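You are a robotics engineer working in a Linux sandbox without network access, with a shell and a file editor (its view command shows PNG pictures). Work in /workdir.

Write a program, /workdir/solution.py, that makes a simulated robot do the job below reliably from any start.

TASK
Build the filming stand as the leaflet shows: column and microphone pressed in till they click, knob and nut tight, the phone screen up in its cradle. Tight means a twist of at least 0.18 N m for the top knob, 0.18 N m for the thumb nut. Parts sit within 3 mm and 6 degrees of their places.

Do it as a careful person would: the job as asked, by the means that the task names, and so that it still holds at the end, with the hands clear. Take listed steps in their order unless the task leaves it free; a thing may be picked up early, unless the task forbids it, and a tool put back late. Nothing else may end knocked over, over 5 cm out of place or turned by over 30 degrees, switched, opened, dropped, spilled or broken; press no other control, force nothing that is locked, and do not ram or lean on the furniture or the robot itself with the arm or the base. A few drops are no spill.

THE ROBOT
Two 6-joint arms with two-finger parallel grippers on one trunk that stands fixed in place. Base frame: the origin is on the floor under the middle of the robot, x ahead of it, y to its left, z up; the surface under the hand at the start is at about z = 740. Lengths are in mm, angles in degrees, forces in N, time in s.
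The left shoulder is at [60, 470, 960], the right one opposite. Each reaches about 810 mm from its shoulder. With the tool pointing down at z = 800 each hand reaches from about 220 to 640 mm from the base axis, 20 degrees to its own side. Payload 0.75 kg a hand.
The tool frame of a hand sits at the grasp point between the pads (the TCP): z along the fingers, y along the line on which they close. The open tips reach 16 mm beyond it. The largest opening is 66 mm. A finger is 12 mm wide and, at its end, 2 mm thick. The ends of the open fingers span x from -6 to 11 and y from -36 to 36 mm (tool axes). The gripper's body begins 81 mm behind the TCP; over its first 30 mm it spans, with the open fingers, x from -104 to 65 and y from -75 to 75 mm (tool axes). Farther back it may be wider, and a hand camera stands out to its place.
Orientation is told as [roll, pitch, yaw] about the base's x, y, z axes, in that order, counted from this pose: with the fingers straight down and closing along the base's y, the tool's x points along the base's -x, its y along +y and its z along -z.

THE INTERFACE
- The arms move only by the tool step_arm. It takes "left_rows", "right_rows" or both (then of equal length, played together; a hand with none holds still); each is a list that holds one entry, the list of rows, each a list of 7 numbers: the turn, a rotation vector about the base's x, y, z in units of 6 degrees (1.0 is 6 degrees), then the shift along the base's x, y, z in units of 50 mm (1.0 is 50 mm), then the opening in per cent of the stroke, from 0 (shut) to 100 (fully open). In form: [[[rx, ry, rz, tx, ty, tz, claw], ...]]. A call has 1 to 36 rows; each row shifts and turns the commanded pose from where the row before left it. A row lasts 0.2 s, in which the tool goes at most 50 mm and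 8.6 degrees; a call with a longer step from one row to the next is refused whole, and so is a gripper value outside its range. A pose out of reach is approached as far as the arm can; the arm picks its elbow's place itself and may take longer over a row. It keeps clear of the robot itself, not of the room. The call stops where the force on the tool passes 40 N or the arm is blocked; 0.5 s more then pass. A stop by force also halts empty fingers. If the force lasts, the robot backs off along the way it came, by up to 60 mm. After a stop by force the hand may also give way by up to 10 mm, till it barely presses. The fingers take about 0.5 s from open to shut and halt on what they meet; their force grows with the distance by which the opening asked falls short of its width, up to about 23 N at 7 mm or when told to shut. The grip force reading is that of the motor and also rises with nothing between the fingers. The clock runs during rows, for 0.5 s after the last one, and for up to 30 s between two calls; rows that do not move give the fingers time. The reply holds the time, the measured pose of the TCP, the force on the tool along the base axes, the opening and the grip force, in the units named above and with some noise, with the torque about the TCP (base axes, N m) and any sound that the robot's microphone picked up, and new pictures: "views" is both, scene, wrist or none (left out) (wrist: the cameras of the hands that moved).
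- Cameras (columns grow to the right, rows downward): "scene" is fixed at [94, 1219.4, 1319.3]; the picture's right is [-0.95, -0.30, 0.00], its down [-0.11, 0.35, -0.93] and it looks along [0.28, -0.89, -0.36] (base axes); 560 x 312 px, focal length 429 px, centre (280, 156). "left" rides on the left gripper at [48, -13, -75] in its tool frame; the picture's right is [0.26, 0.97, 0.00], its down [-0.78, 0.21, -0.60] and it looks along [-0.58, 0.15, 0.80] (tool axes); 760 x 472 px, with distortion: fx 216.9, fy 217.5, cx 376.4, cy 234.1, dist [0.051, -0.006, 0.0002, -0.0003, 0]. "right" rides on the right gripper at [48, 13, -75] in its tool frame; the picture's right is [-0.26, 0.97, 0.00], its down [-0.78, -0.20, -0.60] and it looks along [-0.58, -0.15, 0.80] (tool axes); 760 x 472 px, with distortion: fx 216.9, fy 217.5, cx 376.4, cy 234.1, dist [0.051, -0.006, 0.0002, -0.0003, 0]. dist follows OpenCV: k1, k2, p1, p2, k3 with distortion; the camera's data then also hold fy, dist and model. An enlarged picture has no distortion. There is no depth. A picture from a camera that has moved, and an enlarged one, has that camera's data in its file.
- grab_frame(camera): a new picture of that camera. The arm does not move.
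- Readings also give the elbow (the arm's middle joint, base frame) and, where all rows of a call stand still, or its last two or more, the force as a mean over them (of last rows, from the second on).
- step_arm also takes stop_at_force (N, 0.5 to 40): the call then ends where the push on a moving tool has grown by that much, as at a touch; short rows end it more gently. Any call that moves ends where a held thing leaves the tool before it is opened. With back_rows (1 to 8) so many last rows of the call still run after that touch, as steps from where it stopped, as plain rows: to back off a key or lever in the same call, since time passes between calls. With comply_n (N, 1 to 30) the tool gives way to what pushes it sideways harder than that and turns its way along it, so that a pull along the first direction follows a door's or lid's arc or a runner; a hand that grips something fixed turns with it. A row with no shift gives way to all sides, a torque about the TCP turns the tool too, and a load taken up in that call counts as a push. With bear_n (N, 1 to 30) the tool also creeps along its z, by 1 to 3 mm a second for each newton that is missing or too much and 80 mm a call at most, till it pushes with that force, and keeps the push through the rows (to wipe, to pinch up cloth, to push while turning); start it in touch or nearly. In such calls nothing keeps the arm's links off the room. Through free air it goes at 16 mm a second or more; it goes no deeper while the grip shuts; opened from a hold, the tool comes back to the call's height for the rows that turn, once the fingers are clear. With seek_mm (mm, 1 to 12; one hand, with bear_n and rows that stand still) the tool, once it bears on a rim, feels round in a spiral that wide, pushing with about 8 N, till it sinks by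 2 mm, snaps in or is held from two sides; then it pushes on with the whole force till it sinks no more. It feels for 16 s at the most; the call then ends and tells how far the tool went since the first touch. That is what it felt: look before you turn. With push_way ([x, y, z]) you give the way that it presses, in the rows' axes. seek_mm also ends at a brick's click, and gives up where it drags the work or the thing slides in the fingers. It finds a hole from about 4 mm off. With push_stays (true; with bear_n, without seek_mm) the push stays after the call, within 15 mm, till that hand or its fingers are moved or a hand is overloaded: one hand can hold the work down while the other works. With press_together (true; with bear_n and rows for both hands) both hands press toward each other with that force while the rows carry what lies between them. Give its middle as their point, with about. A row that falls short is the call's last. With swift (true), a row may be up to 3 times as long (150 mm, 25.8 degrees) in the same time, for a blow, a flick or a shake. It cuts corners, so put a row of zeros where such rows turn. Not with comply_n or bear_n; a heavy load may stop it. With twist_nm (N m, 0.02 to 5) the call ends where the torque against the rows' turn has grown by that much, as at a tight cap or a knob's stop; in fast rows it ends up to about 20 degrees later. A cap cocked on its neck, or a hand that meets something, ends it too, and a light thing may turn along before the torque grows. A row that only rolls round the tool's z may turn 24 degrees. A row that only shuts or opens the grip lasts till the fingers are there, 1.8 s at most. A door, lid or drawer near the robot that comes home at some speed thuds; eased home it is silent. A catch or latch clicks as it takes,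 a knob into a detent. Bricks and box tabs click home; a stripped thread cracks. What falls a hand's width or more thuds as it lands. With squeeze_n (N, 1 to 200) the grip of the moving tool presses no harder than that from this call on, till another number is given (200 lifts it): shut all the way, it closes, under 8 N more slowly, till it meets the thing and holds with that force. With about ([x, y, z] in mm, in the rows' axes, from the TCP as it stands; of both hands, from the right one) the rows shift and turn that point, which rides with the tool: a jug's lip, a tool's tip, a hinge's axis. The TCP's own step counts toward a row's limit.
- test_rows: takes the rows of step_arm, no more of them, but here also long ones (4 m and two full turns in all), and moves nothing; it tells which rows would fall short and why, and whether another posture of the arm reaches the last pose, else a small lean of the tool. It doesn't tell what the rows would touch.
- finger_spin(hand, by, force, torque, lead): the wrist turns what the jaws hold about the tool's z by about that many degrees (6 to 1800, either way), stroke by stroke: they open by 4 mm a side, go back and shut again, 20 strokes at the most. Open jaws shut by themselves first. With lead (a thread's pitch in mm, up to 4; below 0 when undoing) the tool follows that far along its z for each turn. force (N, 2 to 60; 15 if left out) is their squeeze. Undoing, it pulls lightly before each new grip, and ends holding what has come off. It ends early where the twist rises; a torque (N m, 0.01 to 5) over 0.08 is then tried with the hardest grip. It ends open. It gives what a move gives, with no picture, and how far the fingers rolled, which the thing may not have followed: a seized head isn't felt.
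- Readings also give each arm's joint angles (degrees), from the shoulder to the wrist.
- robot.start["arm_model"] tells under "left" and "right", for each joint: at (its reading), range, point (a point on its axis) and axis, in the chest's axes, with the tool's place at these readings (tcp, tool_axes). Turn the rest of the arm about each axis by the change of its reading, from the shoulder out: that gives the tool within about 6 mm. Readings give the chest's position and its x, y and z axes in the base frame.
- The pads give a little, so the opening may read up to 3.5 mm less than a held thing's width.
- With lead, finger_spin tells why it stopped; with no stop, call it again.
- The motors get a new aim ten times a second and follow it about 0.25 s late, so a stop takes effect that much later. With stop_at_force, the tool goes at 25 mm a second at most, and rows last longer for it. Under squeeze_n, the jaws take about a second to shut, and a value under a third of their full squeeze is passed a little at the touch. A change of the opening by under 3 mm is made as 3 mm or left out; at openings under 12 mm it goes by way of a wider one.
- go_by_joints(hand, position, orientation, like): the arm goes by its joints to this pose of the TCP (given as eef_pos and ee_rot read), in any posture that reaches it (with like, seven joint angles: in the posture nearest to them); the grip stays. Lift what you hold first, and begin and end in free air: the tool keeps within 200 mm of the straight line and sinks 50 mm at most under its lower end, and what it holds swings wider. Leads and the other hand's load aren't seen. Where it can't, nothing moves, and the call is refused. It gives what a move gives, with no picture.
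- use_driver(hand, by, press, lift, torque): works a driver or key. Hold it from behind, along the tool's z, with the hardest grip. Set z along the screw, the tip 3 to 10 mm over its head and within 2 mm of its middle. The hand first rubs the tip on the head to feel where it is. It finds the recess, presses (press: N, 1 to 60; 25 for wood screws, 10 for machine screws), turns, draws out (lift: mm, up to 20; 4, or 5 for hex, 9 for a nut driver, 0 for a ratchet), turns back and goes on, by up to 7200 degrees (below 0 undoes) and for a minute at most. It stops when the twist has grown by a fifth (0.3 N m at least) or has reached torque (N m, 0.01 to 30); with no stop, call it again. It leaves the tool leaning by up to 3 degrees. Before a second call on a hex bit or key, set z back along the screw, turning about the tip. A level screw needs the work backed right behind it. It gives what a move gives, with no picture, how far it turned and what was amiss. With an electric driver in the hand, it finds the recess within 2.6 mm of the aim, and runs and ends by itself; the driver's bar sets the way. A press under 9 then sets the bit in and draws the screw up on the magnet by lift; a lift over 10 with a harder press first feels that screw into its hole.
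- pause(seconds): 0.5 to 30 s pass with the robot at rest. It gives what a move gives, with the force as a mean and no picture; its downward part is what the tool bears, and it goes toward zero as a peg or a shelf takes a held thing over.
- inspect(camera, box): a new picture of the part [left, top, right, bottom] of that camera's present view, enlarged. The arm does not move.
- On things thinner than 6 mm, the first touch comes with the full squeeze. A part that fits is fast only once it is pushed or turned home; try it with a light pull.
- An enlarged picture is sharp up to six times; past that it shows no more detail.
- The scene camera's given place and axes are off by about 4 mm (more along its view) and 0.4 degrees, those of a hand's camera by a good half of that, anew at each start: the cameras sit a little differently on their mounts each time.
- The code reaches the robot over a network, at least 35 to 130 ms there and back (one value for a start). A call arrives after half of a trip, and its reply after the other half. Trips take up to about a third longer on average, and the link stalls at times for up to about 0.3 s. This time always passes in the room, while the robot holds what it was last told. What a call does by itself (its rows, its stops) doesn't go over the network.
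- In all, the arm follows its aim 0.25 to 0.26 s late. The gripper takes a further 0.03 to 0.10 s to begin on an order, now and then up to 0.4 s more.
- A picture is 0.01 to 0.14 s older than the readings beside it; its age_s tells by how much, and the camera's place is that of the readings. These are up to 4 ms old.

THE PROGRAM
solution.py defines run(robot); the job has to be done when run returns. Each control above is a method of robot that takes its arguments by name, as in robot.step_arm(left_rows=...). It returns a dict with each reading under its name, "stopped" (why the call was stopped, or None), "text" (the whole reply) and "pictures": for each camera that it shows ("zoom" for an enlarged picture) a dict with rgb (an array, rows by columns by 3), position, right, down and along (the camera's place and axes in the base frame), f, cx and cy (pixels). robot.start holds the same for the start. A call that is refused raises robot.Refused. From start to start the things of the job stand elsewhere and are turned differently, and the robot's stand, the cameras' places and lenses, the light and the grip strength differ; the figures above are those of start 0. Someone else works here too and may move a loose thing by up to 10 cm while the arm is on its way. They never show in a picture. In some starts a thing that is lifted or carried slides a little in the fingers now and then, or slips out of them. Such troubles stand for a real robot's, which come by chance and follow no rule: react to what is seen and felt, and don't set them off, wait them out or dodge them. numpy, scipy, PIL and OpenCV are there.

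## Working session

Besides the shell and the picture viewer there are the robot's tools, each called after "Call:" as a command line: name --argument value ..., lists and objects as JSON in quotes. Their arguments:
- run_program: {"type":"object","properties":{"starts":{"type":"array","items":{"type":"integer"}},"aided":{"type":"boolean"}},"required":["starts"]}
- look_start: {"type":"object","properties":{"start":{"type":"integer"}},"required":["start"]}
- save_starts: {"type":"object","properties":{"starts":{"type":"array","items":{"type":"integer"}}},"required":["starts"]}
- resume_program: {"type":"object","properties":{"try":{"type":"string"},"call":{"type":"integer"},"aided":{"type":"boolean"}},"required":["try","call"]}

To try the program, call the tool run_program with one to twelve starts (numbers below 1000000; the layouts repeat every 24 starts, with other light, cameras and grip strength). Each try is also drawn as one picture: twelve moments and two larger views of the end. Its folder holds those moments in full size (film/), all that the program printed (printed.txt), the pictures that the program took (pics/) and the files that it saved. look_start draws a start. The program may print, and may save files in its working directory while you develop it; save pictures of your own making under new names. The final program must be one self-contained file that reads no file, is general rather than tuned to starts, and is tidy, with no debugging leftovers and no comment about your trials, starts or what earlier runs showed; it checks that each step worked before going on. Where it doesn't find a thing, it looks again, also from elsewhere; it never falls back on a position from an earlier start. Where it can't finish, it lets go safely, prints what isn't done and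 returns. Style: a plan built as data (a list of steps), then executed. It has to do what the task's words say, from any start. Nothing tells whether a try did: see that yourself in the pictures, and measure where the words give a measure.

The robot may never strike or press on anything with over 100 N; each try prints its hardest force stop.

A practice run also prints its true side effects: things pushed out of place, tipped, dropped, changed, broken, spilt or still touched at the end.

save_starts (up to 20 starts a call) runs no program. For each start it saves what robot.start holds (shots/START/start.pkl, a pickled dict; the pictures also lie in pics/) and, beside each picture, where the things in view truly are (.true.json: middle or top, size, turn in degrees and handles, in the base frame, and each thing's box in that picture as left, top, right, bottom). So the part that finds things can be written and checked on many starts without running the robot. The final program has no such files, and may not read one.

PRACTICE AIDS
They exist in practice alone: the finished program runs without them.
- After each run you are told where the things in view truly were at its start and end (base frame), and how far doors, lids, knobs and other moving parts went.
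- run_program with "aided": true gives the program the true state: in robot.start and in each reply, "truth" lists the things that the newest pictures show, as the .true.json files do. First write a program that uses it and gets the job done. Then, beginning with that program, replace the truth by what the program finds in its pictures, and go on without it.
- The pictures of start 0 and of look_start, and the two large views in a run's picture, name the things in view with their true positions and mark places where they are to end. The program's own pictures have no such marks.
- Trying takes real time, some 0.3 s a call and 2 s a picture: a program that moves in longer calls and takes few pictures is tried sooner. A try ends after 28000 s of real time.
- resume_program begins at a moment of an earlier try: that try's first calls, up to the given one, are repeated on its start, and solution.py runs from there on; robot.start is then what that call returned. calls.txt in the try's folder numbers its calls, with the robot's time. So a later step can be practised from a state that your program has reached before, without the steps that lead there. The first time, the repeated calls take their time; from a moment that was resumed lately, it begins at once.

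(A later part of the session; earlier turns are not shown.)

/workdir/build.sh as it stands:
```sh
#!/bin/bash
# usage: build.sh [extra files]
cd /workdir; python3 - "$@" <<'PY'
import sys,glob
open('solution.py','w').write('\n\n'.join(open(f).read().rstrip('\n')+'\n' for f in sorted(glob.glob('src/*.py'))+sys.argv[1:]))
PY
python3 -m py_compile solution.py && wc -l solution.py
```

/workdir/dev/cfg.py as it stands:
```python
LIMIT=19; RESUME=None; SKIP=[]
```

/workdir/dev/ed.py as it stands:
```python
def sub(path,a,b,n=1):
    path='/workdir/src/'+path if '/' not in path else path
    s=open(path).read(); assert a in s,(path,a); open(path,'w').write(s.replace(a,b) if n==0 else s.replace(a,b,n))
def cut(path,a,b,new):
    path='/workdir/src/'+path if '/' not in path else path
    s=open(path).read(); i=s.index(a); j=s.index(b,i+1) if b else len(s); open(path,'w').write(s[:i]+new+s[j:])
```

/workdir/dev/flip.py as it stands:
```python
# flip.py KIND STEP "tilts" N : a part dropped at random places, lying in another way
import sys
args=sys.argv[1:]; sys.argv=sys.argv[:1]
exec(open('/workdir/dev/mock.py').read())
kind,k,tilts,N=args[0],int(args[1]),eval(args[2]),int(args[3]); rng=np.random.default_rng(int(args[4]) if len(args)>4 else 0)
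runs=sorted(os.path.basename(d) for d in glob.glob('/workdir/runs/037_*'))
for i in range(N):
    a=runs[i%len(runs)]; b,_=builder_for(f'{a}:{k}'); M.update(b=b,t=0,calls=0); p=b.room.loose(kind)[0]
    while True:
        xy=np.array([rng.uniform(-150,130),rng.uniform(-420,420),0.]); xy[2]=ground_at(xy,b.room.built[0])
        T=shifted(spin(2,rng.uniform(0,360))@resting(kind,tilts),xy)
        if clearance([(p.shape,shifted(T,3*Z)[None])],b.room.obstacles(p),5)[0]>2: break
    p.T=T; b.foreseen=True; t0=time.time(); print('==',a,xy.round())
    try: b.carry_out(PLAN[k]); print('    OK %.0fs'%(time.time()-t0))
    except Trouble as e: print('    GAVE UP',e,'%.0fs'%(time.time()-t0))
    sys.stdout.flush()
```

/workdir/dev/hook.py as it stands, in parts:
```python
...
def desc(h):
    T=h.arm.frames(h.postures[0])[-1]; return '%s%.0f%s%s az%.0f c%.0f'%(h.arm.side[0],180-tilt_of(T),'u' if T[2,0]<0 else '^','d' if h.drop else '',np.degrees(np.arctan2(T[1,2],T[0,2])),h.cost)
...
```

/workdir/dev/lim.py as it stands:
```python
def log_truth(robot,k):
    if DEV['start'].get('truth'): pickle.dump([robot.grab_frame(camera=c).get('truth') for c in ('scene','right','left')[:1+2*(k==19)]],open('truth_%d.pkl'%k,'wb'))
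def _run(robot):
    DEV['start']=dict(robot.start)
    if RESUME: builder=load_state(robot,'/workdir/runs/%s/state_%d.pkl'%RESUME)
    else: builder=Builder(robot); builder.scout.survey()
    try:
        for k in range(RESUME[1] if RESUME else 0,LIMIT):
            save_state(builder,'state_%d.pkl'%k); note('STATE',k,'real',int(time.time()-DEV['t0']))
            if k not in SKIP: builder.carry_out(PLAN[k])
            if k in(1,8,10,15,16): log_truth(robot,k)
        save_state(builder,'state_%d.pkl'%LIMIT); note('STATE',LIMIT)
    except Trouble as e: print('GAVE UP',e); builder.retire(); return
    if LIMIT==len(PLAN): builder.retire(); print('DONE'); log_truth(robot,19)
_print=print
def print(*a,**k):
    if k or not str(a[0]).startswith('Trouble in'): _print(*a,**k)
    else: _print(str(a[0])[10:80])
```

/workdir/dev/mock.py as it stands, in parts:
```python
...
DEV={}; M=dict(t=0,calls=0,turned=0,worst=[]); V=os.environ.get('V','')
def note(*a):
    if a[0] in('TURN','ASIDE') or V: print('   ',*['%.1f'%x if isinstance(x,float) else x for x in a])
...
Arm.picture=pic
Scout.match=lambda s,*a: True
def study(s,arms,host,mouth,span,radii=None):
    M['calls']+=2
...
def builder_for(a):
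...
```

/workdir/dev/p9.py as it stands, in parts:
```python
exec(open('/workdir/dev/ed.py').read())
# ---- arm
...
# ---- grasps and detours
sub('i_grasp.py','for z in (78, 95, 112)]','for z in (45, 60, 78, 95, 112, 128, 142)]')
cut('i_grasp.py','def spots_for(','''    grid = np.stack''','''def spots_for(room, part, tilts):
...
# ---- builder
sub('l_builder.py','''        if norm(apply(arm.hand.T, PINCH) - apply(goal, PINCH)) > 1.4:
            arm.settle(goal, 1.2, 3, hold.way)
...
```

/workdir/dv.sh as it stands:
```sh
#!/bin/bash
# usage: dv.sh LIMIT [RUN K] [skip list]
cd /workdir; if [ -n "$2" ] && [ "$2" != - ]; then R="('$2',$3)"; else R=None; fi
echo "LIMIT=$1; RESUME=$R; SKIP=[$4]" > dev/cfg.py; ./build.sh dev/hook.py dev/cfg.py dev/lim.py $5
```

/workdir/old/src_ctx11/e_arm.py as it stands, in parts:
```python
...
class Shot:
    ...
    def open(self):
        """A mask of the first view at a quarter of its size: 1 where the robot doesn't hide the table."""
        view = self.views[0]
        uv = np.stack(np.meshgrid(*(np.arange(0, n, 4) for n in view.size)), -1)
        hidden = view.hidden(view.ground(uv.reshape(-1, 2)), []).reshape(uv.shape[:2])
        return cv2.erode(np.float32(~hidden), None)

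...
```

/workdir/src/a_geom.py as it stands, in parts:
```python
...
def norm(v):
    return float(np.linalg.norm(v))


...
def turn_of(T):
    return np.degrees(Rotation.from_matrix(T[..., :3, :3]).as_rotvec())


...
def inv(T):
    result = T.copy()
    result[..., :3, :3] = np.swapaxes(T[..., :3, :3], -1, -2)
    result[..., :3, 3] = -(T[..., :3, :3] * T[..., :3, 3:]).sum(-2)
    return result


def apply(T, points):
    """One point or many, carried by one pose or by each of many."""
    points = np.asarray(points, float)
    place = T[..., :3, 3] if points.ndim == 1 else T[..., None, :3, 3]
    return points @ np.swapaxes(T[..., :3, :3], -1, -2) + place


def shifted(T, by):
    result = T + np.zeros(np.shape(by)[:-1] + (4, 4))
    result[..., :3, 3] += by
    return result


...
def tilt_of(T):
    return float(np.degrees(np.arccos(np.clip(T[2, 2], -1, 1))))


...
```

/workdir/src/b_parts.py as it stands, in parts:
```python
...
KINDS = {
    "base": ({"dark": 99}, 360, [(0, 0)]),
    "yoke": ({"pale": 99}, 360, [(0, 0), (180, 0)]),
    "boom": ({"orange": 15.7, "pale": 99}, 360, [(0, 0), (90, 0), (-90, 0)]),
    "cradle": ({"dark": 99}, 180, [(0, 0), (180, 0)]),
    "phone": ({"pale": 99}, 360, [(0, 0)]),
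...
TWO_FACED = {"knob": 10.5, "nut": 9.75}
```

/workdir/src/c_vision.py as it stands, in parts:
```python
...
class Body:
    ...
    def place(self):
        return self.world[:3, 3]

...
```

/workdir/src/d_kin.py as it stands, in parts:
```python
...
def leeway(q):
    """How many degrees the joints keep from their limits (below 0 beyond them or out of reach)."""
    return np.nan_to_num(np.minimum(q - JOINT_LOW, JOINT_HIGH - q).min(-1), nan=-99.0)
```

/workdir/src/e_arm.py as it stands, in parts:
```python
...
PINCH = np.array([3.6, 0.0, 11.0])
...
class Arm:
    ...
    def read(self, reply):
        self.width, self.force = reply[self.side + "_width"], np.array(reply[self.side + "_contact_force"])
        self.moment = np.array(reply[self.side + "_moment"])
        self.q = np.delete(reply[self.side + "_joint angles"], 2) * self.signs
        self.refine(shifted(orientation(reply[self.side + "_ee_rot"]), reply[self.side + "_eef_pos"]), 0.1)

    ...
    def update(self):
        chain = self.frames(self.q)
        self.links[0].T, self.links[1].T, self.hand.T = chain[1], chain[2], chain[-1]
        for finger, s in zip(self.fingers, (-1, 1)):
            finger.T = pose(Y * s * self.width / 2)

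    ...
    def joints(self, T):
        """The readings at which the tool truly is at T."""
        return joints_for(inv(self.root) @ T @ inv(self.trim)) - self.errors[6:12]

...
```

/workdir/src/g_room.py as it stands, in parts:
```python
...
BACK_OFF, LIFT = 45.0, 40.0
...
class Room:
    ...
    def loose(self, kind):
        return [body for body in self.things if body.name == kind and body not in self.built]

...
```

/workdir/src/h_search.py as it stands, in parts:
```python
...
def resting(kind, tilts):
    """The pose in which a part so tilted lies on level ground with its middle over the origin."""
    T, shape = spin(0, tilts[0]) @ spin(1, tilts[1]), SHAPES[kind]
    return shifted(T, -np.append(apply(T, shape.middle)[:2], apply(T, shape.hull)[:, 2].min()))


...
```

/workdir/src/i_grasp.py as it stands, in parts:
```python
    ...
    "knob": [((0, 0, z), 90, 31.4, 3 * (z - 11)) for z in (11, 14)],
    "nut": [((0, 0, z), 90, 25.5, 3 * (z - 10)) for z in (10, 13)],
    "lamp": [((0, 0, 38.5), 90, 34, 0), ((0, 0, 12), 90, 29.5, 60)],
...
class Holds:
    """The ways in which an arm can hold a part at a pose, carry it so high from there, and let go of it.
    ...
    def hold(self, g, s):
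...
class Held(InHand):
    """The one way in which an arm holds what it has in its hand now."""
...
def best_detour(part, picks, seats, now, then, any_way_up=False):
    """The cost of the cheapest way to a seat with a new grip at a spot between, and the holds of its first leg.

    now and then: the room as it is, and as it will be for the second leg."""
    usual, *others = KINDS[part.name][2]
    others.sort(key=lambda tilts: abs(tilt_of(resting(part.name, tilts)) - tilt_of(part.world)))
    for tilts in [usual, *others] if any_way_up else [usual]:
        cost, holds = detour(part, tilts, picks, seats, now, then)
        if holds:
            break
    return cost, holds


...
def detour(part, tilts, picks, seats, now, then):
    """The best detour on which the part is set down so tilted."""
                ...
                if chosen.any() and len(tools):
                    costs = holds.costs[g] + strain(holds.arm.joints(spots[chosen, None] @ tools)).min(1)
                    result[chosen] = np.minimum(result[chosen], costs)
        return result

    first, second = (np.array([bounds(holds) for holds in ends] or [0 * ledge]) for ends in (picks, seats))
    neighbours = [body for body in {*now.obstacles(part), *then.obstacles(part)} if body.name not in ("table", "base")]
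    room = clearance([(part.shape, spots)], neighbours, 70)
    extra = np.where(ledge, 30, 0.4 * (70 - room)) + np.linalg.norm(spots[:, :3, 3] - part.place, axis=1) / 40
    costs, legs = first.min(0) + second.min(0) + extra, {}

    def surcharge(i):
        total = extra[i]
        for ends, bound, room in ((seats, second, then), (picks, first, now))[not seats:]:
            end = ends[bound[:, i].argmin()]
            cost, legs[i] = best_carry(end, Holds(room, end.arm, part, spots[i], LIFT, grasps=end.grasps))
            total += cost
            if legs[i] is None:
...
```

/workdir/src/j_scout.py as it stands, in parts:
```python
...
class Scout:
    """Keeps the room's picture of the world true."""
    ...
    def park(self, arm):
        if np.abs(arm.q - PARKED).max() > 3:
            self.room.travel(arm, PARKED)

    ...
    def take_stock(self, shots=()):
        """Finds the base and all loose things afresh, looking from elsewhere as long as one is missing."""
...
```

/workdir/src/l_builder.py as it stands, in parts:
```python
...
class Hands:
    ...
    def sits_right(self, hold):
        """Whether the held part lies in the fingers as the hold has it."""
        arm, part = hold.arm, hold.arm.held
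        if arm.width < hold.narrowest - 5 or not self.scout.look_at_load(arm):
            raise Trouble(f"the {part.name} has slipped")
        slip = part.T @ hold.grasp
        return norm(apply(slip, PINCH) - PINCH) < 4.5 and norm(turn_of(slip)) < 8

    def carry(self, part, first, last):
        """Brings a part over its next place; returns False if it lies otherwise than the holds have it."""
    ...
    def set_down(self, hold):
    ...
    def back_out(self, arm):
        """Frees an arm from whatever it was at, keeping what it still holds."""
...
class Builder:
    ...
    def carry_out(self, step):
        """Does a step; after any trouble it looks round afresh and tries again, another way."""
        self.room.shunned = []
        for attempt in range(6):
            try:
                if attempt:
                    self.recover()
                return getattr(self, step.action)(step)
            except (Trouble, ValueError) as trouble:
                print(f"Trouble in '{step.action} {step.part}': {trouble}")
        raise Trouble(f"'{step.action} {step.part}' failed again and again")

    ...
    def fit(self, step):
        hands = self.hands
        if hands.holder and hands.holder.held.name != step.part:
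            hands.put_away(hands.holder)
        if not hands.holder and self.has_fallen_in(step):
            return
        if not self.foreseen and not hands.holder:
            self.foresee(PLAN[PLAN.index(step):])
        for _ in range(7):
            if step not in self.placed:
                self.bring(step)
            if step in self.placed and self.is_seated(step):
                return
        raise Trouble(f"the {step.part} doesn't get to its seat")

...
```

```bash
cd /workdir && python3 - <<'E'
exec(open('/workdir/dev/ed.py').read())
sub('l_builder.py','''        """Whether the held part lies in the fingers as the hold has it."""''','''        """Whether the held part lies in the fingers as the hold has it, so that the hold is within reach."""''',1)
sub('l_builder.py','''        slip = part.T @ hold.grasp
        return norm(apply(slip, PINCH) - PINCH) < 4.5 and norm(turn_of(slip)) < 8
''','''        slip = part.T @ hold.grasp
        ends = arm.joints(shifted(hold.part.T @ inv(part.T), np.outer((hold.drop, hold.height), Z)))
        return norm(apply(slip, PINCH) - PINCH) < 4.5 and norm(turn_of(slip)) < 8 and leeway(ends).min() > -3
''',1)
sub('l_builder.py','for attempt in range(6):','for attempt in range(8):',1)
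sub('l_builder.py','        for _ in range(7):\n            if step not in self.placed:','        for _ in range(9):\n            if step not in self.placed:',1)
E
cat > dev/flipexp.py <<'E'
_survey=Scout.survey
def survey(s):
    _survey(s); room=s.room; hands=Hands(room,s); both=int(s.robot.start['left_eef_pos'][0]*10)%3
    for kind,rests in (('knob',[(0,90),(0,170)]),('nut',[(0,90),(0,180)])):
        for tilts in rests[:1+(both>0)]:
            for _ in range(3):
                try:
                    part=room.loose(kind)[0]; holder=hands.holder
                    picks=[Held(holder)] if holder else [Holds(room,arm,part,part.world,LIFT) for arm in room.arms]
                    cost,holds=detour(part,tilts,picks,[],room,room)
                    note('EXP',kind,tilts,cost,holds and (desc(holds[0]),desc(holds[1]),holds[1].part.place.round()))
                    if not holds: break
                    if hands.carry(part,*holds): hands.set_down(holds[1]); break
                except Trouble:
                    for a in room.arms: hands.back_out(a)
                    for a in room.arms: s.park(a)
                    s.take_stock()
                    if not hands.holder and room.loose(kind) and abs(tilt_of(room.loose(kind)[0].T)-tilts[1])<25: break
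    for a in room.arms: s.park(a)
    room.things=[b for b in room.things if b.name not in TWO_FACED or any(b is a.held for a in room.arms)]
    s.take_stock(); note('EXP done',[(b.name,round(tilt_of(b.world))) for b in room.things if b.name in TWO_FACED])
Scout.survey=survey
E
cat > dev/x45.py <<'E'
import sys; A=sys.argv[1:]; sys.argv=sys.argv[:1]
exec(open('/workdir/dev/mock.py').read())
for a in A:
    b,_=builder_for(a); M.update(b=b); room=b.room; hands=b.hands; print(a,int(DEV['start']['left_eef_pos'][0]*10)%3)
    for kind,rests in (('knob',[(0,90),(0,170)]),('nut',[(0,90),(0,180)])):
        for tilts in rests:
            part=room.loose(kind)[0]; picks=[Holds(room,arm,part,part.world,LIFT) for arm in room.arms]
            cost,holds=detour(part,tilts,picks,[],room,room); print('  ',kind,tilts,round(cost) if holds else None,holds and (desc(holds[0]),desc(holds[1]),holds[1].part.place.round()))
            if holds: part.T=holds[1].part.T
E
OMP_NUM_THREADS=1 python3 dev/x45.py 037_start340 037_start341 037_start342 037_start344 037_start348 037_start353;  cat /tmp/f1.txt | grep -v "STOCK\|^Trouble" | cut -c1-150 | tail -9
```

```text
037_start340 2
   knob (0, 90) 5 ('r45^ az85 c0', 'r46u az110 c2', array([  -2., -468.,   10.]))
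   knob (0, 170) 1 ('r41^ az-68 c0', 'r40u az88 c0', array([  -0., -478.,   18.]))
   nut (0, 90) 8 ('r41^ az93 c5', 'r50u az-0 c0', array([-112.,  -40.,   13.]))
   nut (0, 180) None None
037_start341 2
   knob (0, 90) 5 ('r37^ az109 c0', 'r51u az108 c1', array([ -92., -468.,   10.]))
   knob (0, 170) 0 ('r40u az-80 c0', 'r40^ az88 c0', array([ -90., -478.,   18.]))
   nut (0, 90) 7 ('r42^ az92 c2', 'r45u az80 c1', array([  31., -472.,    7.]))
   nut (0, 180) None None
037_start342 2
   knob (0, 90) 12 ('r45u az83 c0', 'r45^ az100 c9', array([  -2., -468.,   10.]))
   knob (0, 170) 0 ('r40u az-80 c0', 'r42^ az65 c0', array([  -0., -478.,   18.]))
   nut (0, 90) 103 ('r32^ az14 c69', 'r60u az-0 c1', array([-37., -55.,  24.]))
   nut (0, 180) None None
037_start344 2
   knob (0, 90) 28 ('r55u az97 c2', 'r36^ az66 c23', array([  32., -508.,   10.]))
   knob (0, 170) 8 ('r31^ az-83 c0', 'r53u az36 c8', array([  30., -518.,   18.]))
   nut (0, 90) 8 ('r15u az111 c5', 'r40^ az0 c0', array([-112.,  -40.,   13.]))
   nut (0, 180) None None
037_start348 2
   knob (0, 90) 23 ('r34^ az63 c0', 'r55u az60 c20', array([   6., -470.,   10.]))
   knob (0, 170) 4 ('r46u az-130 c3', 'r35^ az48 c0', array([   1., -478.,   18.]))
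   nut (0, 90) 36 ('r53u az99 c22', 'r41^ az48 c9', array([ 124., -513.,    7.]))
   nut (0, 180) None None
037_start353 2
   knob (0, 90) 3 ('r49u az97 c0', 'r41^ az88 c1', array([  -2., -468.,   10.]))
   knob (0, 170) 0 ('r40u az-80 c0', 'r40^ az88 c0', array([  -0., -478.,   18.]))
   nut (0, 90) 15 ('r33^ az133 c2', 'r55u az60 c10', array([ 124., -473.,    7.]))
   nut (0, 180) None None
== 037_start349 [125. 156.   0.]
    GAVE UP 'fit nut' failed again and again 11s
== 037_start353 [-14. 327.   0.]
    nut [-14. 327.  16.] l5^ az166 c28 | l85u az-80 c12 [ 0.  0. 10.] via [ 38. 101. 131.] 9s
    OK 11s
== 037_start354 [-50.  60.  12.]
    GAVE UP 'fit nut' failed again and again 31s
== 037_start358 [  16. -136.    0.]
    GAVE UP 'fit nut' failed again and again 41s
```

```bash
cd /workdir && python3 - <<'E'
exec(open('/workdir/dev/ed.py').read())
sub('i_grasp.py','''    "nut": [((0, 0, z), 90, 25.5, 3 * (z - 10)) for z in (10, 13)],''','''    "nut": [((0, 0, z), 90, 25.5, cost) for z, cost in ((10, 0), (13, 9), (6, 30))],''',1)
sub('/workdir/dev/flipexp.py',"int(s.robot.start['left_eef_pos'][0]*10)%3","int(s.robot.start['pictures']['scene']['rgb'].sum())%4")
E
(OMP_NUM_THREADS=1 timeout 550 python3 dev/flip.py nut 15 "(0,180)" 12 > /tmp/f1.txt 2>&1 &) ; OMP_NUM_THREADS=1 python3 dev/x45.py 037_start340 037_start341 037_start342 | grep nut; OMP_NUM_THREADS=1 timeout 400 python3 dev/flip.py knob 9 "(0,170)" 12 > /tmp/f2.txt 2>&1; sleep 60; cat /tmp/f1.txt /tmp/f2.txt | grep -v "STOCK\|^Trouble" | cut -c1-150
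```

```text
   nut (0, 90) 8 ('r41^ az93 c5', 'r50u az-0 c0', array([-112.,  -40.,   13.]))
   nut (0, 180) 69 ('r35u az180 c4', 'r55^ az10 c4', array([-73., -55.,  28.]))
   nut (0, 90) 7 ('r42^ az92 c2', 'r45u az80 c1', array([  31., -472.,    7.]))
   nut (0, 180) 43 ('r51u az-92 c11', 'r40^ az80 c2', array([  30., -480.,   10.]))
   nut (0, 90) 103 ('r32^ az14 c69', 'r60u az-0 c1', array([-37., -55.,  24.]))
   nut (0, 180) 171 ('r27^ az160 c49', 'r65u az30 c59', array([-73.,  25.,  28.]))
== 037_start340 [  28. -193.    0.]
    nut [  28. -193.   16.] r40^ az85 c2 | r51u az-52 c10 [0. 0. 6.] via [  26. -273.   13.] 17s
Traceback (most recent call last):
  File "/workdir/dev/flip.py", line 14, in <module>
    try: b.carry_out(PLAN[k]); print('    OK %.0fs'%(time.time()-t0))
         ~~~~~~~~~~~^^^^^^^^^
  File "/workdir/src/l_builder.py", line 226, in carry_out
    return getattr(self, step.action)(step)
           ~~~~~~~~~~~~~~~~~~~~~~~~~~^^^^^^
  File "/workdir/src/l_builder.py", line 377, in fit
    self.bring(step)
    ~~~~~~~~~~^^^^^^
  File "/workdir/src/l_builder.py", line 325, in bring
    if not hands.carry(part, first, last):
           ~~~~~~~~~~~^^^^^^^^^^^^^^^^^^^
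  File "/workdir/src/l_builder.py", line 89, in carry
    if not self.reach_for(part, first):
           ~~~~~~~~~~~~~~^^^^^^^^^^^^^
  File "/workdir/src/l_builder.py", line 38, in reach_for
    self.sight(arm, part, hold)
    ~~~~~~~~~~^^^^^^^^^^^^^^^^^
  File "/workdir/src/l_builder.py", line 30, in sight
    found = self.scout.look_at(arm, part)
  File "/workdir/src/j_scout.py", line 124, in look_at
    self.tell_ends_apart(view, part)
    ~~~~~~~~~~~~~~~~~~~~^^^^^^^^^^^^
  File "/workdir/src/j_scout.py", line 135, in tell_ends_apart
    fit([view], [part], {part: LOOSE_DOUBT}, self.room.things)
    ~~~^^^^^^^^^^^^^^^^^^^^^^^^^^^^^^^^^^^^^^^^^^^^^^^^^^^^^^^
  File "/workdir/src/c_vision.py", line 193, in fit
    traces = traces_of(views, bodies, hiders, radius)
  File "/workdir/src/c_vision.py", line 174, in traces_of
    points, tangents, kinds = view.edges(body, hiders)
                              ^^^^^^^^^^
AttributeError: 'NoneType' object has no attribute 'edges'
== 037_start340 [  28. -193.    0.]
    knob [  26. -194.   24.] r22^ az113 c2 | r35^ az95 c0 [ 0.  0. 11.] via [ 42. -99. 142.] 7s
Traceback (most recent call last):
  File "/workdir/dev/flip.py", line 14, in <module>
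    try: b.carry_out(PLAN[k]); print('    OK %.0fs'%(time.time()-t0))
         ~~~~~~~~~~~^^^^^^^^^
  File "/workdir/src/l_builder.py", line 226, in carry_out
    return getattr(self, step.action)(step)
           ~~~~~~~~~~~~~~~~~~~~~~~~~~^^^^^^
  File "/workdir/src/l_builder.py", line 377, in fit
    self.bring(step)
    ~~~~~~~~~~^^^^^^
  File "/workdir/src/l_builder.py", line 325, in bring
    if not hands.carry(part, first, last):
           ~~~~~~~~~~~^^^^^^^^^^^^^^^^^^^
  File "/workdir/src/l_builder.py", line 89, in carry
    if not self.reach_for(part, first):
           ~~~~~~~~~~~~~~^^^^^^^^^^^^^
  File "/workdir/src/l_builder.py", line 38, in reach_for
    self.sight(arm, part, hold)
    ~~~~~~~~~~^^^^^^^^^^^^^^^^^
  File "/workdir/src/l_builder.py", line 30, in sight
    found = self.scout.look_at(arm, part)
  File "/workdir/src/j_scout.py", line 124, in look_at
    self.tell_ends_apart(view, part)
    ~~~~~~~~~~~~~~~~~~~~^^^^^^^^^^^^
  File "/workdir/src/j_scout.py", line 135, in tell_ends_apart
    fit([view], [part], {part: LOOSE_DOUBT}, self.room.things)
    ~~~^^^^^^^^^^^^^^^^^^^^^^^^^^^^^^^^^^^^^^^^^^^^^^^^^^^^^^^
  File "/workdir/src/c_vision.py", line 193, in fit
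    traces = traces_of(views, bodies, hiders, radius)
  File "/workdir/src/c_vision.py", line 174, in traces_of
    points, tangents, kinds = view.edges(body, hiders)
                              ^^^^^^^^^^
AttributeError: 'NoneType' object has no attribute 'edges'
```

```bash
cd /workdir && pkill -f flip.py; python3 - <<'E'
exec(open('/workdir/dev/ed.py').read())
sub('/workdir/dev/mock.py',"Scout.match=lambda s,*a: True","Scout.match=lambda s,*a: True\nScout.tell_ends_apart=lambda *a: None")
sub('i_grasp.py','''    usual, *others = KINDS[part.name][2]
    others.sort(key=lambda tilts: abs(tilt_of(resting(part.name, tilts)) - tilt_of(part.world)))
    for tilts in [usual, *others] if any_way_up else [usual]:
        cost, holds = detour(part, tilts, picks, seats, now, then)
        if holds:
            break
    return cost, holds
''','''    usual, *others = KINDS[part.name][2]
    options = [detour(part, usual, picks, seats, now, then)]
    if any_way_up and not options[0][1]:
        options += [detour(part, tilts, picks, seats, now, then) for tilts in others]
    return min(options, key=lambda option: option[0])
''',1)
sub('i_grasp.py','''    extra = np.where(ledge, 30, 0.4 * (70 - room)) + np.linalg.norm(spots[:, :3, 3] - part.place, axis=1) / 40
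''','''    extra = np.where(ledge, 30 if tilts == KINDS[part.name][2][0] else 200, 0.4 * (70 - room))
    extra = extra + np.linalg.norm(spots[:, :3, 3] - part.place, axis=1) / 40
''',1)
E
(OMP_NUM_THREADS=1 timeout 560 python3 dev/flip.py nut 15 "(0,180)" 12 > /tmp/f1.txt 2>&1 &) ; OMP_NUM_THREADS=1 timeout 560 python3 dev/flip.py knob 9 "(0,170)" 12 > /tmp/f2.txt 2>&1; while pgrep -f flip.py >/dev/null; do sleep 3; done; cat /tmp/f1.txt /tmp/f2.txt | grep -v "STOCK\|^Trouble" | cut -c1-150
```

```text
== 037_start340 [  28. -193.    0.]
    nut [  28. -193.   16.] r40^ az85 c2 | r51u az-52 c10 [0. 0. 6.] via [  26. -273.   13.] 17s
    OK 17s
== 037_start341 [-145.  263.    0.]
    nut [-145.  263.   16.] l50^ az-51 c5 | l41u az48 c13 [ 0. -0.  6.] via [-34. 233.  13.] 13s
    OK 14s
== 037_start342 [ 20. 193.   0.]
    nut [ 20. 193.  16.] l50u az-74 c2 | l40^ az-100 c0 [-0.  0.  6.] via [ 31. 208.  13.] 15s
    OK 16s
== 037_start343 [112. 265.   0.]
    nut [112. 265.  16.] l35^ az1 c2 | l56u az-107 c13 [0. 0. 6.] via [-89. 128.  13.] 12s
    OK 15s
== 037_start344 [  90. -392.    0.]
    nut [  90. -392.   16.] r35^ az73 c2 | r55u az80 c0 [ 0. -0.  6.] via [  59. -368.   13.] 12s
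    OK 13s
== 037_start346 [-101.  305.    0.]
    nut [-101.  305.   16.] l45^ az-115 c9 | l45u az60 c0 [0. 0. 6.] via [ -4. 313.  13.] 16s
    OK 17s
== 037_start347 [-66. -65.  12.]
    nut [-66. -65.  28.] r50^ az0 c2 | r40u az-0 c0 [0. 0. 6.] via [-128.   40.   13.] 16s
    OK 20s
== 037_start348 [-115.  143.    0.]
    nut [-115.  143.   16.] l40^ az73 c2 | l50u az40 c3 [0. 0. 6.] via [-96. 115.  13.] 18s
    OK 22s
== 037_start349 [125. 156.   0.]
    nut [125. 156.  16.] l50u az-46 c23 | l41^ az28 c11 [0. 0. 6.] via [ -6. 235.  13.] 2s
    OK 3s
== 037_start353 [-14. 327.   0.]
    nut [-14. 327.  16.] l45^ az-64 c9 | l45u az-100 c0 [0. 0. 6.] via [  1. 328.  13.] 15s
    OK 16s
== 037_start354 [-50.  60.  12.]
    nut [-50.  60.  28.] l40^ az-24 c5 | l50u az-100 c0 [ 0. -0.  6.] via [-119.  128.   13.] 10s
    OK 11s
== 037_start358 [  16. -136.    0.]
    nut [  16. -136.   16.] r55u az81 c36 | r35^ az-40 c13 [0. 0. 6.] via [  24. -275.   13.] 10s
    OK 10s
== 037_start340 [  28. -193.    0.]
    knob [  26. -194.   24.] r51u az96 c10 | r41^ az-48 c45 [-0.  0. 11.] via [ 114. -470.   10.] 9s
    OK 9s
== 037_start341 [-145.  263.    0.]
    knob [-147.  264.   24.] l41^ az-142 c16 | l46u az70 c0 [ 0.  0. 11.] via [-126.  310.   16.] 6s
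    OK 7s
== 037_start342 [ 20. 193.   0.]
    knob [ 22. 193.  24.] l52u az-61 c7 | l40^ az-6 c50 [ 0.  0. 11.] via [ 19. 196.  16.] 7s
    OK 8s
== 037_start343 [112. 265.   0.]
    knob [110. 265.  24.] l52u az-71 c11 | l40^ az-100 c0 [ 0.  0. 11.] via [-88. 172.  16.] 6s
    OK 7s
== 037_start344 [  90. -392.    0.]
    knob [  90. -390.   24.] r60u az83 c53 | r110^ az0 c35 [ 0.  0. 11.] via [-10.  -2. 208.] 3s
    OK 4s
== 037_start346 [-101.  305.    0.]
    knob [-99. 306.  24.] l57u az-92 c17 | l36^ az94 c0 [ 0.  0. 11.] via [-32. 348.  16.] 8s
    OK 9s
== 037_start347 [-66. -65.  12.]
    knob [-68. -65.  36.] r55^ az2 c1 | r48u az81 c55 [ 0.  0. 11.] via [-118.  108.   16.] 9s
    OK 11s
== 037_start348 [-115.  143.    0.]
    knob [-114.  145.   24.] l35^ az65 c0 | l46u az70 c0 [ 0.  0. 11.] via [-126.  150.   16.] 8s
    OK 10s
== 037_start349 [125. 156.   0.]
    knob [126. 158.  24.] l52u az-54 c28 | l41^ az28 c6 [ 0.  0. 11.] via [ 51. 232.  16.] 5s
    OK 6s
== 037_start353 [-14. 327.   0.]
    knob [-16. 328.  24.] l43^ az-56 c1 | l56u az-47 c5 [ 0.  0. 11.] via [ -9. 328.  16.] 7s
    OK 7s
== 037_start354 [-50.  60.  12.]
    knob [-49.  58.  36.] r67u az10 c59 | r110^ az-0 c31 [ 0. -0. 11.] via [ -9.  -2. 208.] 4s
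    OK 5s
== 037_start358 [  16. -136.    0.]
    knob [  18. -137.   24.] r39^ az83 c20 | r56u az-73 c30 [ 0.  0. 11.] via [  -2. -468.   10.] 6s
    OK 7s
```

```bash
cd /workdir && rm -rf runs/031_*/pics runs/032_*/pics; ./dv.sh 19 - - "" dev/flipexp.py && tail -25 solution.py | head -8
```

```text
2873 solution.py
    else: _print(str(a[0])[10:80])


_survey=Scout.survey
def survey(s):
    _survey(s); room=s.room; hands=Hands(room,s); both=int(s.robot.start['pictures']['scene']['rgb'].sum())%4
    for kind,rests in (('knob',[(0,90),(0,170)]),('nut',[(0,90),(0,180)])):
        for tilts in rests[:1+(both>0)]:
```

Call:
run_program --starts '[360,361,362,363,369,374]'

```text
start 360: the program ran to its end; ended at 2665 s after 1404 calls; force stops 0; side effects: none; picture: runs/038_start360/film.png
truly, at the start (base frame, mm): short spacer middle [423.0, 122.0, 773.0], turned -163.0 degrees; long spacer middle [383.0, 22.0, 783.0], turned -8.0 degrees; lamp yoke middle [625.0, 328.0, 754.0], turned 90.0 degrees; spot lamp middle [634.0, -249.0, 769.0], turned -109.0 degrees; spot lamp middle [630.0, -358.0, 769.0], turned -91.0 degrees; camera boom middle [503.0, 255.0, 774.0], turned 0.0 degrees; thick washer middle [544.0, -369.0, 750.0], turned 93.0 degrees; counterweight middle [503.0, -154.0, 752.0], turned 10.0 degrees; counterweight middle [551.0, -256.0, 752.0], turned -65.0 degrees; phone cradle middle [381.0, 343.0, 753.0], turned 91.0 degrees; phone middle [425.0, -195.0, 762.0], turned -90.0 degrees; square column middle [567.0, -157.0, 759.0], turned -122.0 degrees; top knob middle [488.0, -359.0, 758.0], turned -180.0 degrees; thumb nut middle [395.0, -282.0, 754.0], turned 101.0 degrees; microphone middle [498.0, -300.0, 756.0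], turned -12.0 degrees; stand base middle [500.0, 5.0, 767.0], turned -90.0 degrees
truly, at the end (base frame, mm): short spacer middle [554.0, 4.0, 822.0], turned -90.0 degrees; long spacer middle [554.0, 4.0, 903.0], turned -90.0 degrees; lamp yoke middle [525.0, 3.0, 857.0], turned -89.0 degrees; spot lamp middle [502.0, -93.0, 864.0], turned -56.0 degrees; spot lamp middle [498.0, 98.0, 864.0], turned 59.0 degrees; camera boom middle [534.0, 4.0, 968.0], turned -90.0 degrees; thick washer middle [554.0, 4.0, 961.0], turned 118.0 degrees; counterweight middle [608.0, 3.0, 962.0], turned -49.0 degrees; counterweight middle [608.0, 3.0, 974.0], turned 5.0 degrees; phone cradle middle [463.0, 4.0, 964.0], turned -90.0 degrees; phone middle [464.0, 3.0, 969.0], turned -90.0 degrees; square column middle [554.0, 4.0, 869.0], turned -88.0 degrees; top knob middle [554.0, 4.0, 977.0], turned -141.0 degrees; thumb nut middle [609.0, 4.0, 988.0], turned 153.0 degrees; microphone middle [554.0, -58.0, 799.0], turned -99.0 degrees
 'fit knob': the right arm was stopped (stopped in row 6 (right hand):
 'tighten knob': the fingers don't get round the knob
DONE

start 361: the program ran to its end; ended at 2423 s after 1306 calls; force stops 0; side effects: none; picture: runs/038_start361/film.png
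truly, at the start (base frame, mm): short spacer middle [319.0, 32.0, 773.0], turned -40.0 degrees; long spacer middle [591.0, -98.0, 783.0], turned 100.0 degrees; lamp yoke middle [548.0, 117.0, 754.0], turned -90.0 degrees; spot lamp middle [608.0, -306.0, 769.0], turned 72.0 degrees; spot lamp middle [532.0, -475.0, 769.0], turned -120.0 degrees; camera boom middle [453.0, 105.0, 774.0], turned 0.0 degrees; thick washer middle [588.0, -446.0, 750.0], turned -93.0 degrees; counterweight middle [315.0, -517.0, 752.0], turned 70.0 degrees; counterweight middle [450.0, -446.0, 752.0], turned -103.0 degrees; phone cradle middle [357.0, 193.0, 753.0], turned 48.0 degrees; phone middle [375.0, -345.0, 762.0], turned -90.0 degrees; square column middle [470.0, -312.0, 761.0], turned -121.0 degrees; top knob middle [505.0, -372.0, 758.0], turned 85.0 degrees; thumb nut middle [402.0, -502.0, 754.0], turned 153.0 degrees; microphone middle [311.0, -480.0, 753.0], turned 57.0 degrees; stand base middle [450.0, -145.0, 767.0], turned -90.0 degrees
truly, at the end (base frame, mm): short spacer middle [504.0, -142.0, 822.0], turned 1.0 degrees; long spacer middle [504.0, -142.0, 903.0], turned -1.0 degrees; lamp yoke middle [475.0, -142.0, 857.0], turned -90.0 degrees; spot lamp middle [450.0, -47.0, 864.0], turned 9.0 degrees; spot lamp middle [450.0, -239.0, 864.0], turned 66.0 degrees; camera boom middle [484.0, -142.0, 968.0], turned -91.0 degrees; thick washer middle [503.0, -142.0, 961.0], turned 39.0 degrees; counterweight middle [558.0, -143.0, 962.0], turned -109.0 degrees; counterweight middle [559.0, -142.0, 974.0], turned -180.0 degrees; phone cradle middle [414.0, -141.0, 964.0], turned -91.0 degrees; phone middle [414.0, -141.0, 969.0], turned -90.0 degrees; square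 column middle [504.0, -142.0, 869.0], turned -89.0 degrees; top knob middle [504.0, -142.0, 977.0], turned -65.0 degrees; thumb nut middle [559.0, -143.0, 988.0], turned 62.0 degrees; microphone middle [504.0, -204.0, 799.0], turned 55.0 degrees
 'fit yoke': the fingers don't get round the yoke
DONE

start 362: the program ran to its end; ended at 2360 s after 1269 calls; force stops 0; side effects: none; picture: runs/038_start362/film.png
truly, at the start (base frame, mm): short spacer middle [573.0, 138.0, 773.0], turned 81.0 degrees; long spacer middle [338.0, 178.0, 783.0], turned 175.0 degrees; lamp yoke middle [579.0, 327.0, 754.0], turned 77.0 degrees; spot lamp middle [546.0, -203.0, 769.0], turned 20.0 degrees; spot lamp middle [583.0, -295.0, 769.0], turned 26.0 degrees; camera boom middle [453.0, 305.0, 774.0], turned 0.0 degrees; thick washer middle [316.0, -223.0, 750.0], turned 23.0 degrees; counterweight middle [447.0, -99.0, 752.0], turned -114.0 degrees; counterweight middle [441.0, -172.0, 752.0], turned 11.0 degrees; phone cradle middle [352.0, 344.0, 753.0], turned 87.0 degrees; phone middle [375.0, -145.0, 762.0], turned -90.0 degrees; square column middle [439.0, -235.0, 759.0], turned -143.0 degrees; top knob middle [475.0, -307.0, 758.0], turned -90.0 degrees; thumb nut middle [414.0, -294.0, 754.0], turned 76.0 degrees; microphone middle [500.0, -116.0, 759.0], turned -19.0 degrees; stand base middle [450.0, 55.0, 767.0], turned -90.0 degrees
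truly, at the end (base frame, mm): long spacer middle [507.0, 51.0, 903.0], turned -89.0 degrees; lamp yoke middle [478.0, 50.0, 857.0], turned -89.0 degrees; spot lamp middle [451.0, 145.0, 864.0], turned -118.0 degrees; spot lamp middle [456.0, -46.0, 864.0], turned 30.0 degrees; camera boom middle [486.0, 51.0, 968.0], turned -90.0 degrees; thick washer middle [507.0, 51.0, 961.0], turned -33.0 degrees; counterweight middle [561.0, 51.0, 974.0], turned 170.0 degrees; counterweight middle [561.0, 51.0, 962.0], turned -71.0 degrees; phone cradle middle [417.0, 51.0, 964.0], turned 90.0 degrees; phone middle [417.0, 50.0, 969.0], turned -90.0 degrees; top knob middle [506.0, 51.0, 977.0], turned 106.0 degrees; thumb nut middle [561.0, 51.0, 988.0], turned 123.0 degrees; microphone middle [507.0, -11.0, 799.0], turned -176.0 degrees
 'fit short spacer': the short spacer is not where it was
DONE

start 363: the program ran to its end; ended at 2558 s after 1306 calls; force stops 0; side effects: none; picture: runs/038_start363/film.png
truly, at the start (base frame, mm): short spacer middle [313.0, 120.0, 773.0], turned 174.0 degrees; long spacer middle [534.0, -27.0, 783.0], turned -154.0 degrees; lamp yoke middle [498.0, 217.0, 754.0], turned -90.0 degrees; spot lamp middle [533.0, -435.0, 769.0], turned 173.0 degrees; spot lamp middle [305.0, -352.0, 769.0], turned 61.0 degrees; camera boom middle [402.0, 278.0, 774.0], turned -4.0 degrees; thick washer middle [428.0, -299.0, 750.0], turned 9.0 degrees; counterweight middle [548.0, -267.0, 752.0], turned -99.0 degrees; counterweight middle [272.0, -437.0, 752.0], turned -43.0 degrees; phone cradle middle [315.0, 270.0, 753.0], turned -90.0 degrees; phone middle [325.0, -245.0, 762.0], turned -90.0 degrees; square column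 middle [482.0, -239.0, 759.0], turned 106.0 degrees; top knob middle [451.0, -425.0, 758.0], turned -31.0 degrees; thumb nut middle [374.0, -391.0, 754.0], turned -71.0 degrees; microphone middle [564.0, -340.0, 753.0], turned 95.0 degrees; stand base middle [400.0, -45.0, 767.0], turned -90.0 degrees
truly, at the end (base frame, mm): short spacer middle [456.0, -44.0, 822.0], turned -178.0 degrees; long spacer middle [456.0, -43.0, 903.0], turned 180.0 degrees; lamp yoke middle [427.0, -43.0, 857.0], turned -91.0 degrees; spot lamp middle [400.0, -138.0, 864.0], turned 171.0 degrees; spot lamp middle [405.0, 54.0, 864.0], turned -42.0 degrees; camera boom middle [436.0, -43.0, 968.0], turned -91.0 degrees; thick washer middle [457.0, -44.0, 961.0], turned 172.0 degrees; counterweight middle [511.0, -45.0, 974.0], turned -95.0 degrees; counterweight middle [511.0, -44.0, 962.0], turned 112.0 degrees; phone cradle middle [366.0, -42.0, 964.0], turned 88.0 degrees; phone middle [367.0, -41.0, 969.0], turned -92.0 degrees; square column middle [456.0, -43.0, 869.0], turned -180.0 degrees; top knob middle [456.0, -43.0, 977.0], turned 42.0 degrees; thumb nut middle [511.0, -44.0, 988.0], turned -161.0 degrees; microphone middle [456.0, -105.0, 799.0], turned -88.0 degrees
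 'fit knob': the right arm was stopped (stopped in row 7 (right hand):
DONE

start 369: the program ran to its end; ended at 2347 s after 1297 calls; force stops 0; side effects: none; picture: runs/038_start369/film.png
truly, at the start (base frame, mm): short spacer middle [394.0, 295.0, 773.0], turned 93.0 degrees; long spacer middle [543.0, -47.0, 783.0], turned -83.0 degrees; lamp yoke middle [556.0, 329.0, 754.0], turned 14.0 degrees; spot lamp middle [557.0, -316.0, 769.0], turned 84.0 degrees; spot lamp middle [545.0, -390.0, 769.0], turned -153.0 degrees; camera boom middle [555.0, 134.0, 774.0], turned 173.0 degrees; thick washer middle [497.0, -305.0, 750.0], turned 141.0 degrees; counterweight middle [425.0, -150.0, 752.0], turned -90.0 degrees; counterweight middle [413.0, -223.0, 752.0], turned 165.0 degrees; phone cradle middle [315.0, 320.0, 753.0], turned -90.0 degrees; phone middle [325.0, -195.0, 762.0], turned -90.0 degrees; square column middle [560.0, -179.0, 758.0], turned 5.0 degrees; top knob middle [463.0, -358.0, 758.0], turned 165.0 degrees; thumb nut middle [356.0, -327.0, 754.0], turned -10.0 degrees; microphone middle [426.0, -279.0, 756.0], turned -24.0 degrees; stand base middle [400.0, 5.0, 767.0], turned -90.0 degrees
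truly, at the end (base frame, mm): short spacer middle [453.0, 3.0, 822.0], turned -178.0 degrees; long spacer middle [453.0, 3.0, 903.0], turned -88.0 degrees; lamp yoke middle [424.0, 2.0, 857.0], turned -87.0 degrees; spot lamp middle [404.0, -95.0, 864.0], turned -103.0 degrees; spot lamp middle [395.0, 96.0, 864.0], turned 138.0 degrees; camera boom middle [433.0, 2.0, 968.0], turned -87.0 degrees; thick washer middle [453.0, 3.0, 960.0], turned 179.0 degrees; counterweight middle [507.0, 6.0, 962.0], turned -155.0 degrees; counterweight middle [508.0, 5.0, 974.0], turned 55.0 degrees; phone cradle middle [363.0, -1.0, 964.0], turned -87.0 degrees; phone middle [363.0, -1.0, 969.0], turned -87.0 degrees; square column middle [453.0, 3.0, 869.0], turned -88.0 degrees; top knob middle [453.0, 3.0, 977.0], turned 39.0 degrees; thumb nut middle [508.0, 6.0, 988.0], turned -92.0 degrees; microphone middle [453.0, -59.0, 799.0], turned -76.0 degrees
 'fit cradle': the cradle is not where it was
DONE

start 374: the program ran to its end; ended at 2432 s after 1304 calls; force stops 0; side effects: none; picture: runs/038_start374/film.png
truly, at the start (base frame, mm): short spacer middle [443.0, 30.0, 773.0], turned 8.0 degrees; long spacer middle [324.0, -95.0, 783.0], turned -7.0 degrees; lamp yoke middle [537.0, 125.0, 754.0], turned 90.0 degrees; spot lamp middle [597.0, -365.0, 769.0], turned 38.0 degrees; spot lamp middle [595.0, -519.0, 769.0], turned 126.0 degrees; camera boom middle [445.0, 159.0, 774.0], turned 6.0 degrees; thick washer middle [332.0, -360.0, 750.0], turned -16.0 degrees; counterweight middle [323.0, -538.0, 752.0], turned 167.0 degrees; counterweight middle [482.0, -388.0, 752.0], turned 8.0 degrees; phone cradle middle [341.0, 217.0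, 753.0], turned -48.0 degrees; phone middle [375.0, -345.0, 762.0], turned -90.0 degrees; square column middle [505.0, -294.0, 759.0], turned -125.0 degrees; top knob middle [501.0, -524.0, 758.0], turned 105.0 degrees; thumb nut middle [317.0, -429.0, 754.0], turned 38.0 degrees; microphone middle [426.0, -296.0, 756.0], turned -100.0 degrees; stand base middle [450.0, -145.0, 767.0], turned -90.0 degrees
truly, at the end (base frame, mm): short spacer middle [505.0, -143.0, 822.0], turned 91.0 degrees; long spacer middle [505.0, -143.0, 903.0], turned -90.0 degrees; lamp yoke middle [476.0, -143.0, 857.0], turned -90.0 degrees; spot lamp middle [450.0, -48.0, 864.0], turned -72.0 degrees; spot lamp middle [452.0, -239.0, 864.0], turned 143.0 degrees; camera boom middle [485.0, -143.0, 968.0], turned -91.0 degrees; thick washer middle [505.0, -144.0, 960.0], turned -23.0 degrees; counterweight middle [560.0, -144.0, 962.0], turned -68.0 degrees; counterweight middle [559.0, -144.0, 974.0], turned -52.0 degrees; phone cradle middle [415.0, -141.0, 964.0], turned -91.0 degrees; phone middle [416.0, -141.0, 969.0], turned -91.0 degrees; square column middle [505.0, -143.0, 869.0], turned -89.0 degrees; top knob middle [505.0, -143.0, 977.0], turned -80.0 degrees; thumb nut middle [560.0, -144.0, 988.0], turned -36.0 degrees; microphone middle [505.0, -205.0, 799.0], turned -99.0 degrees
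DONE
```

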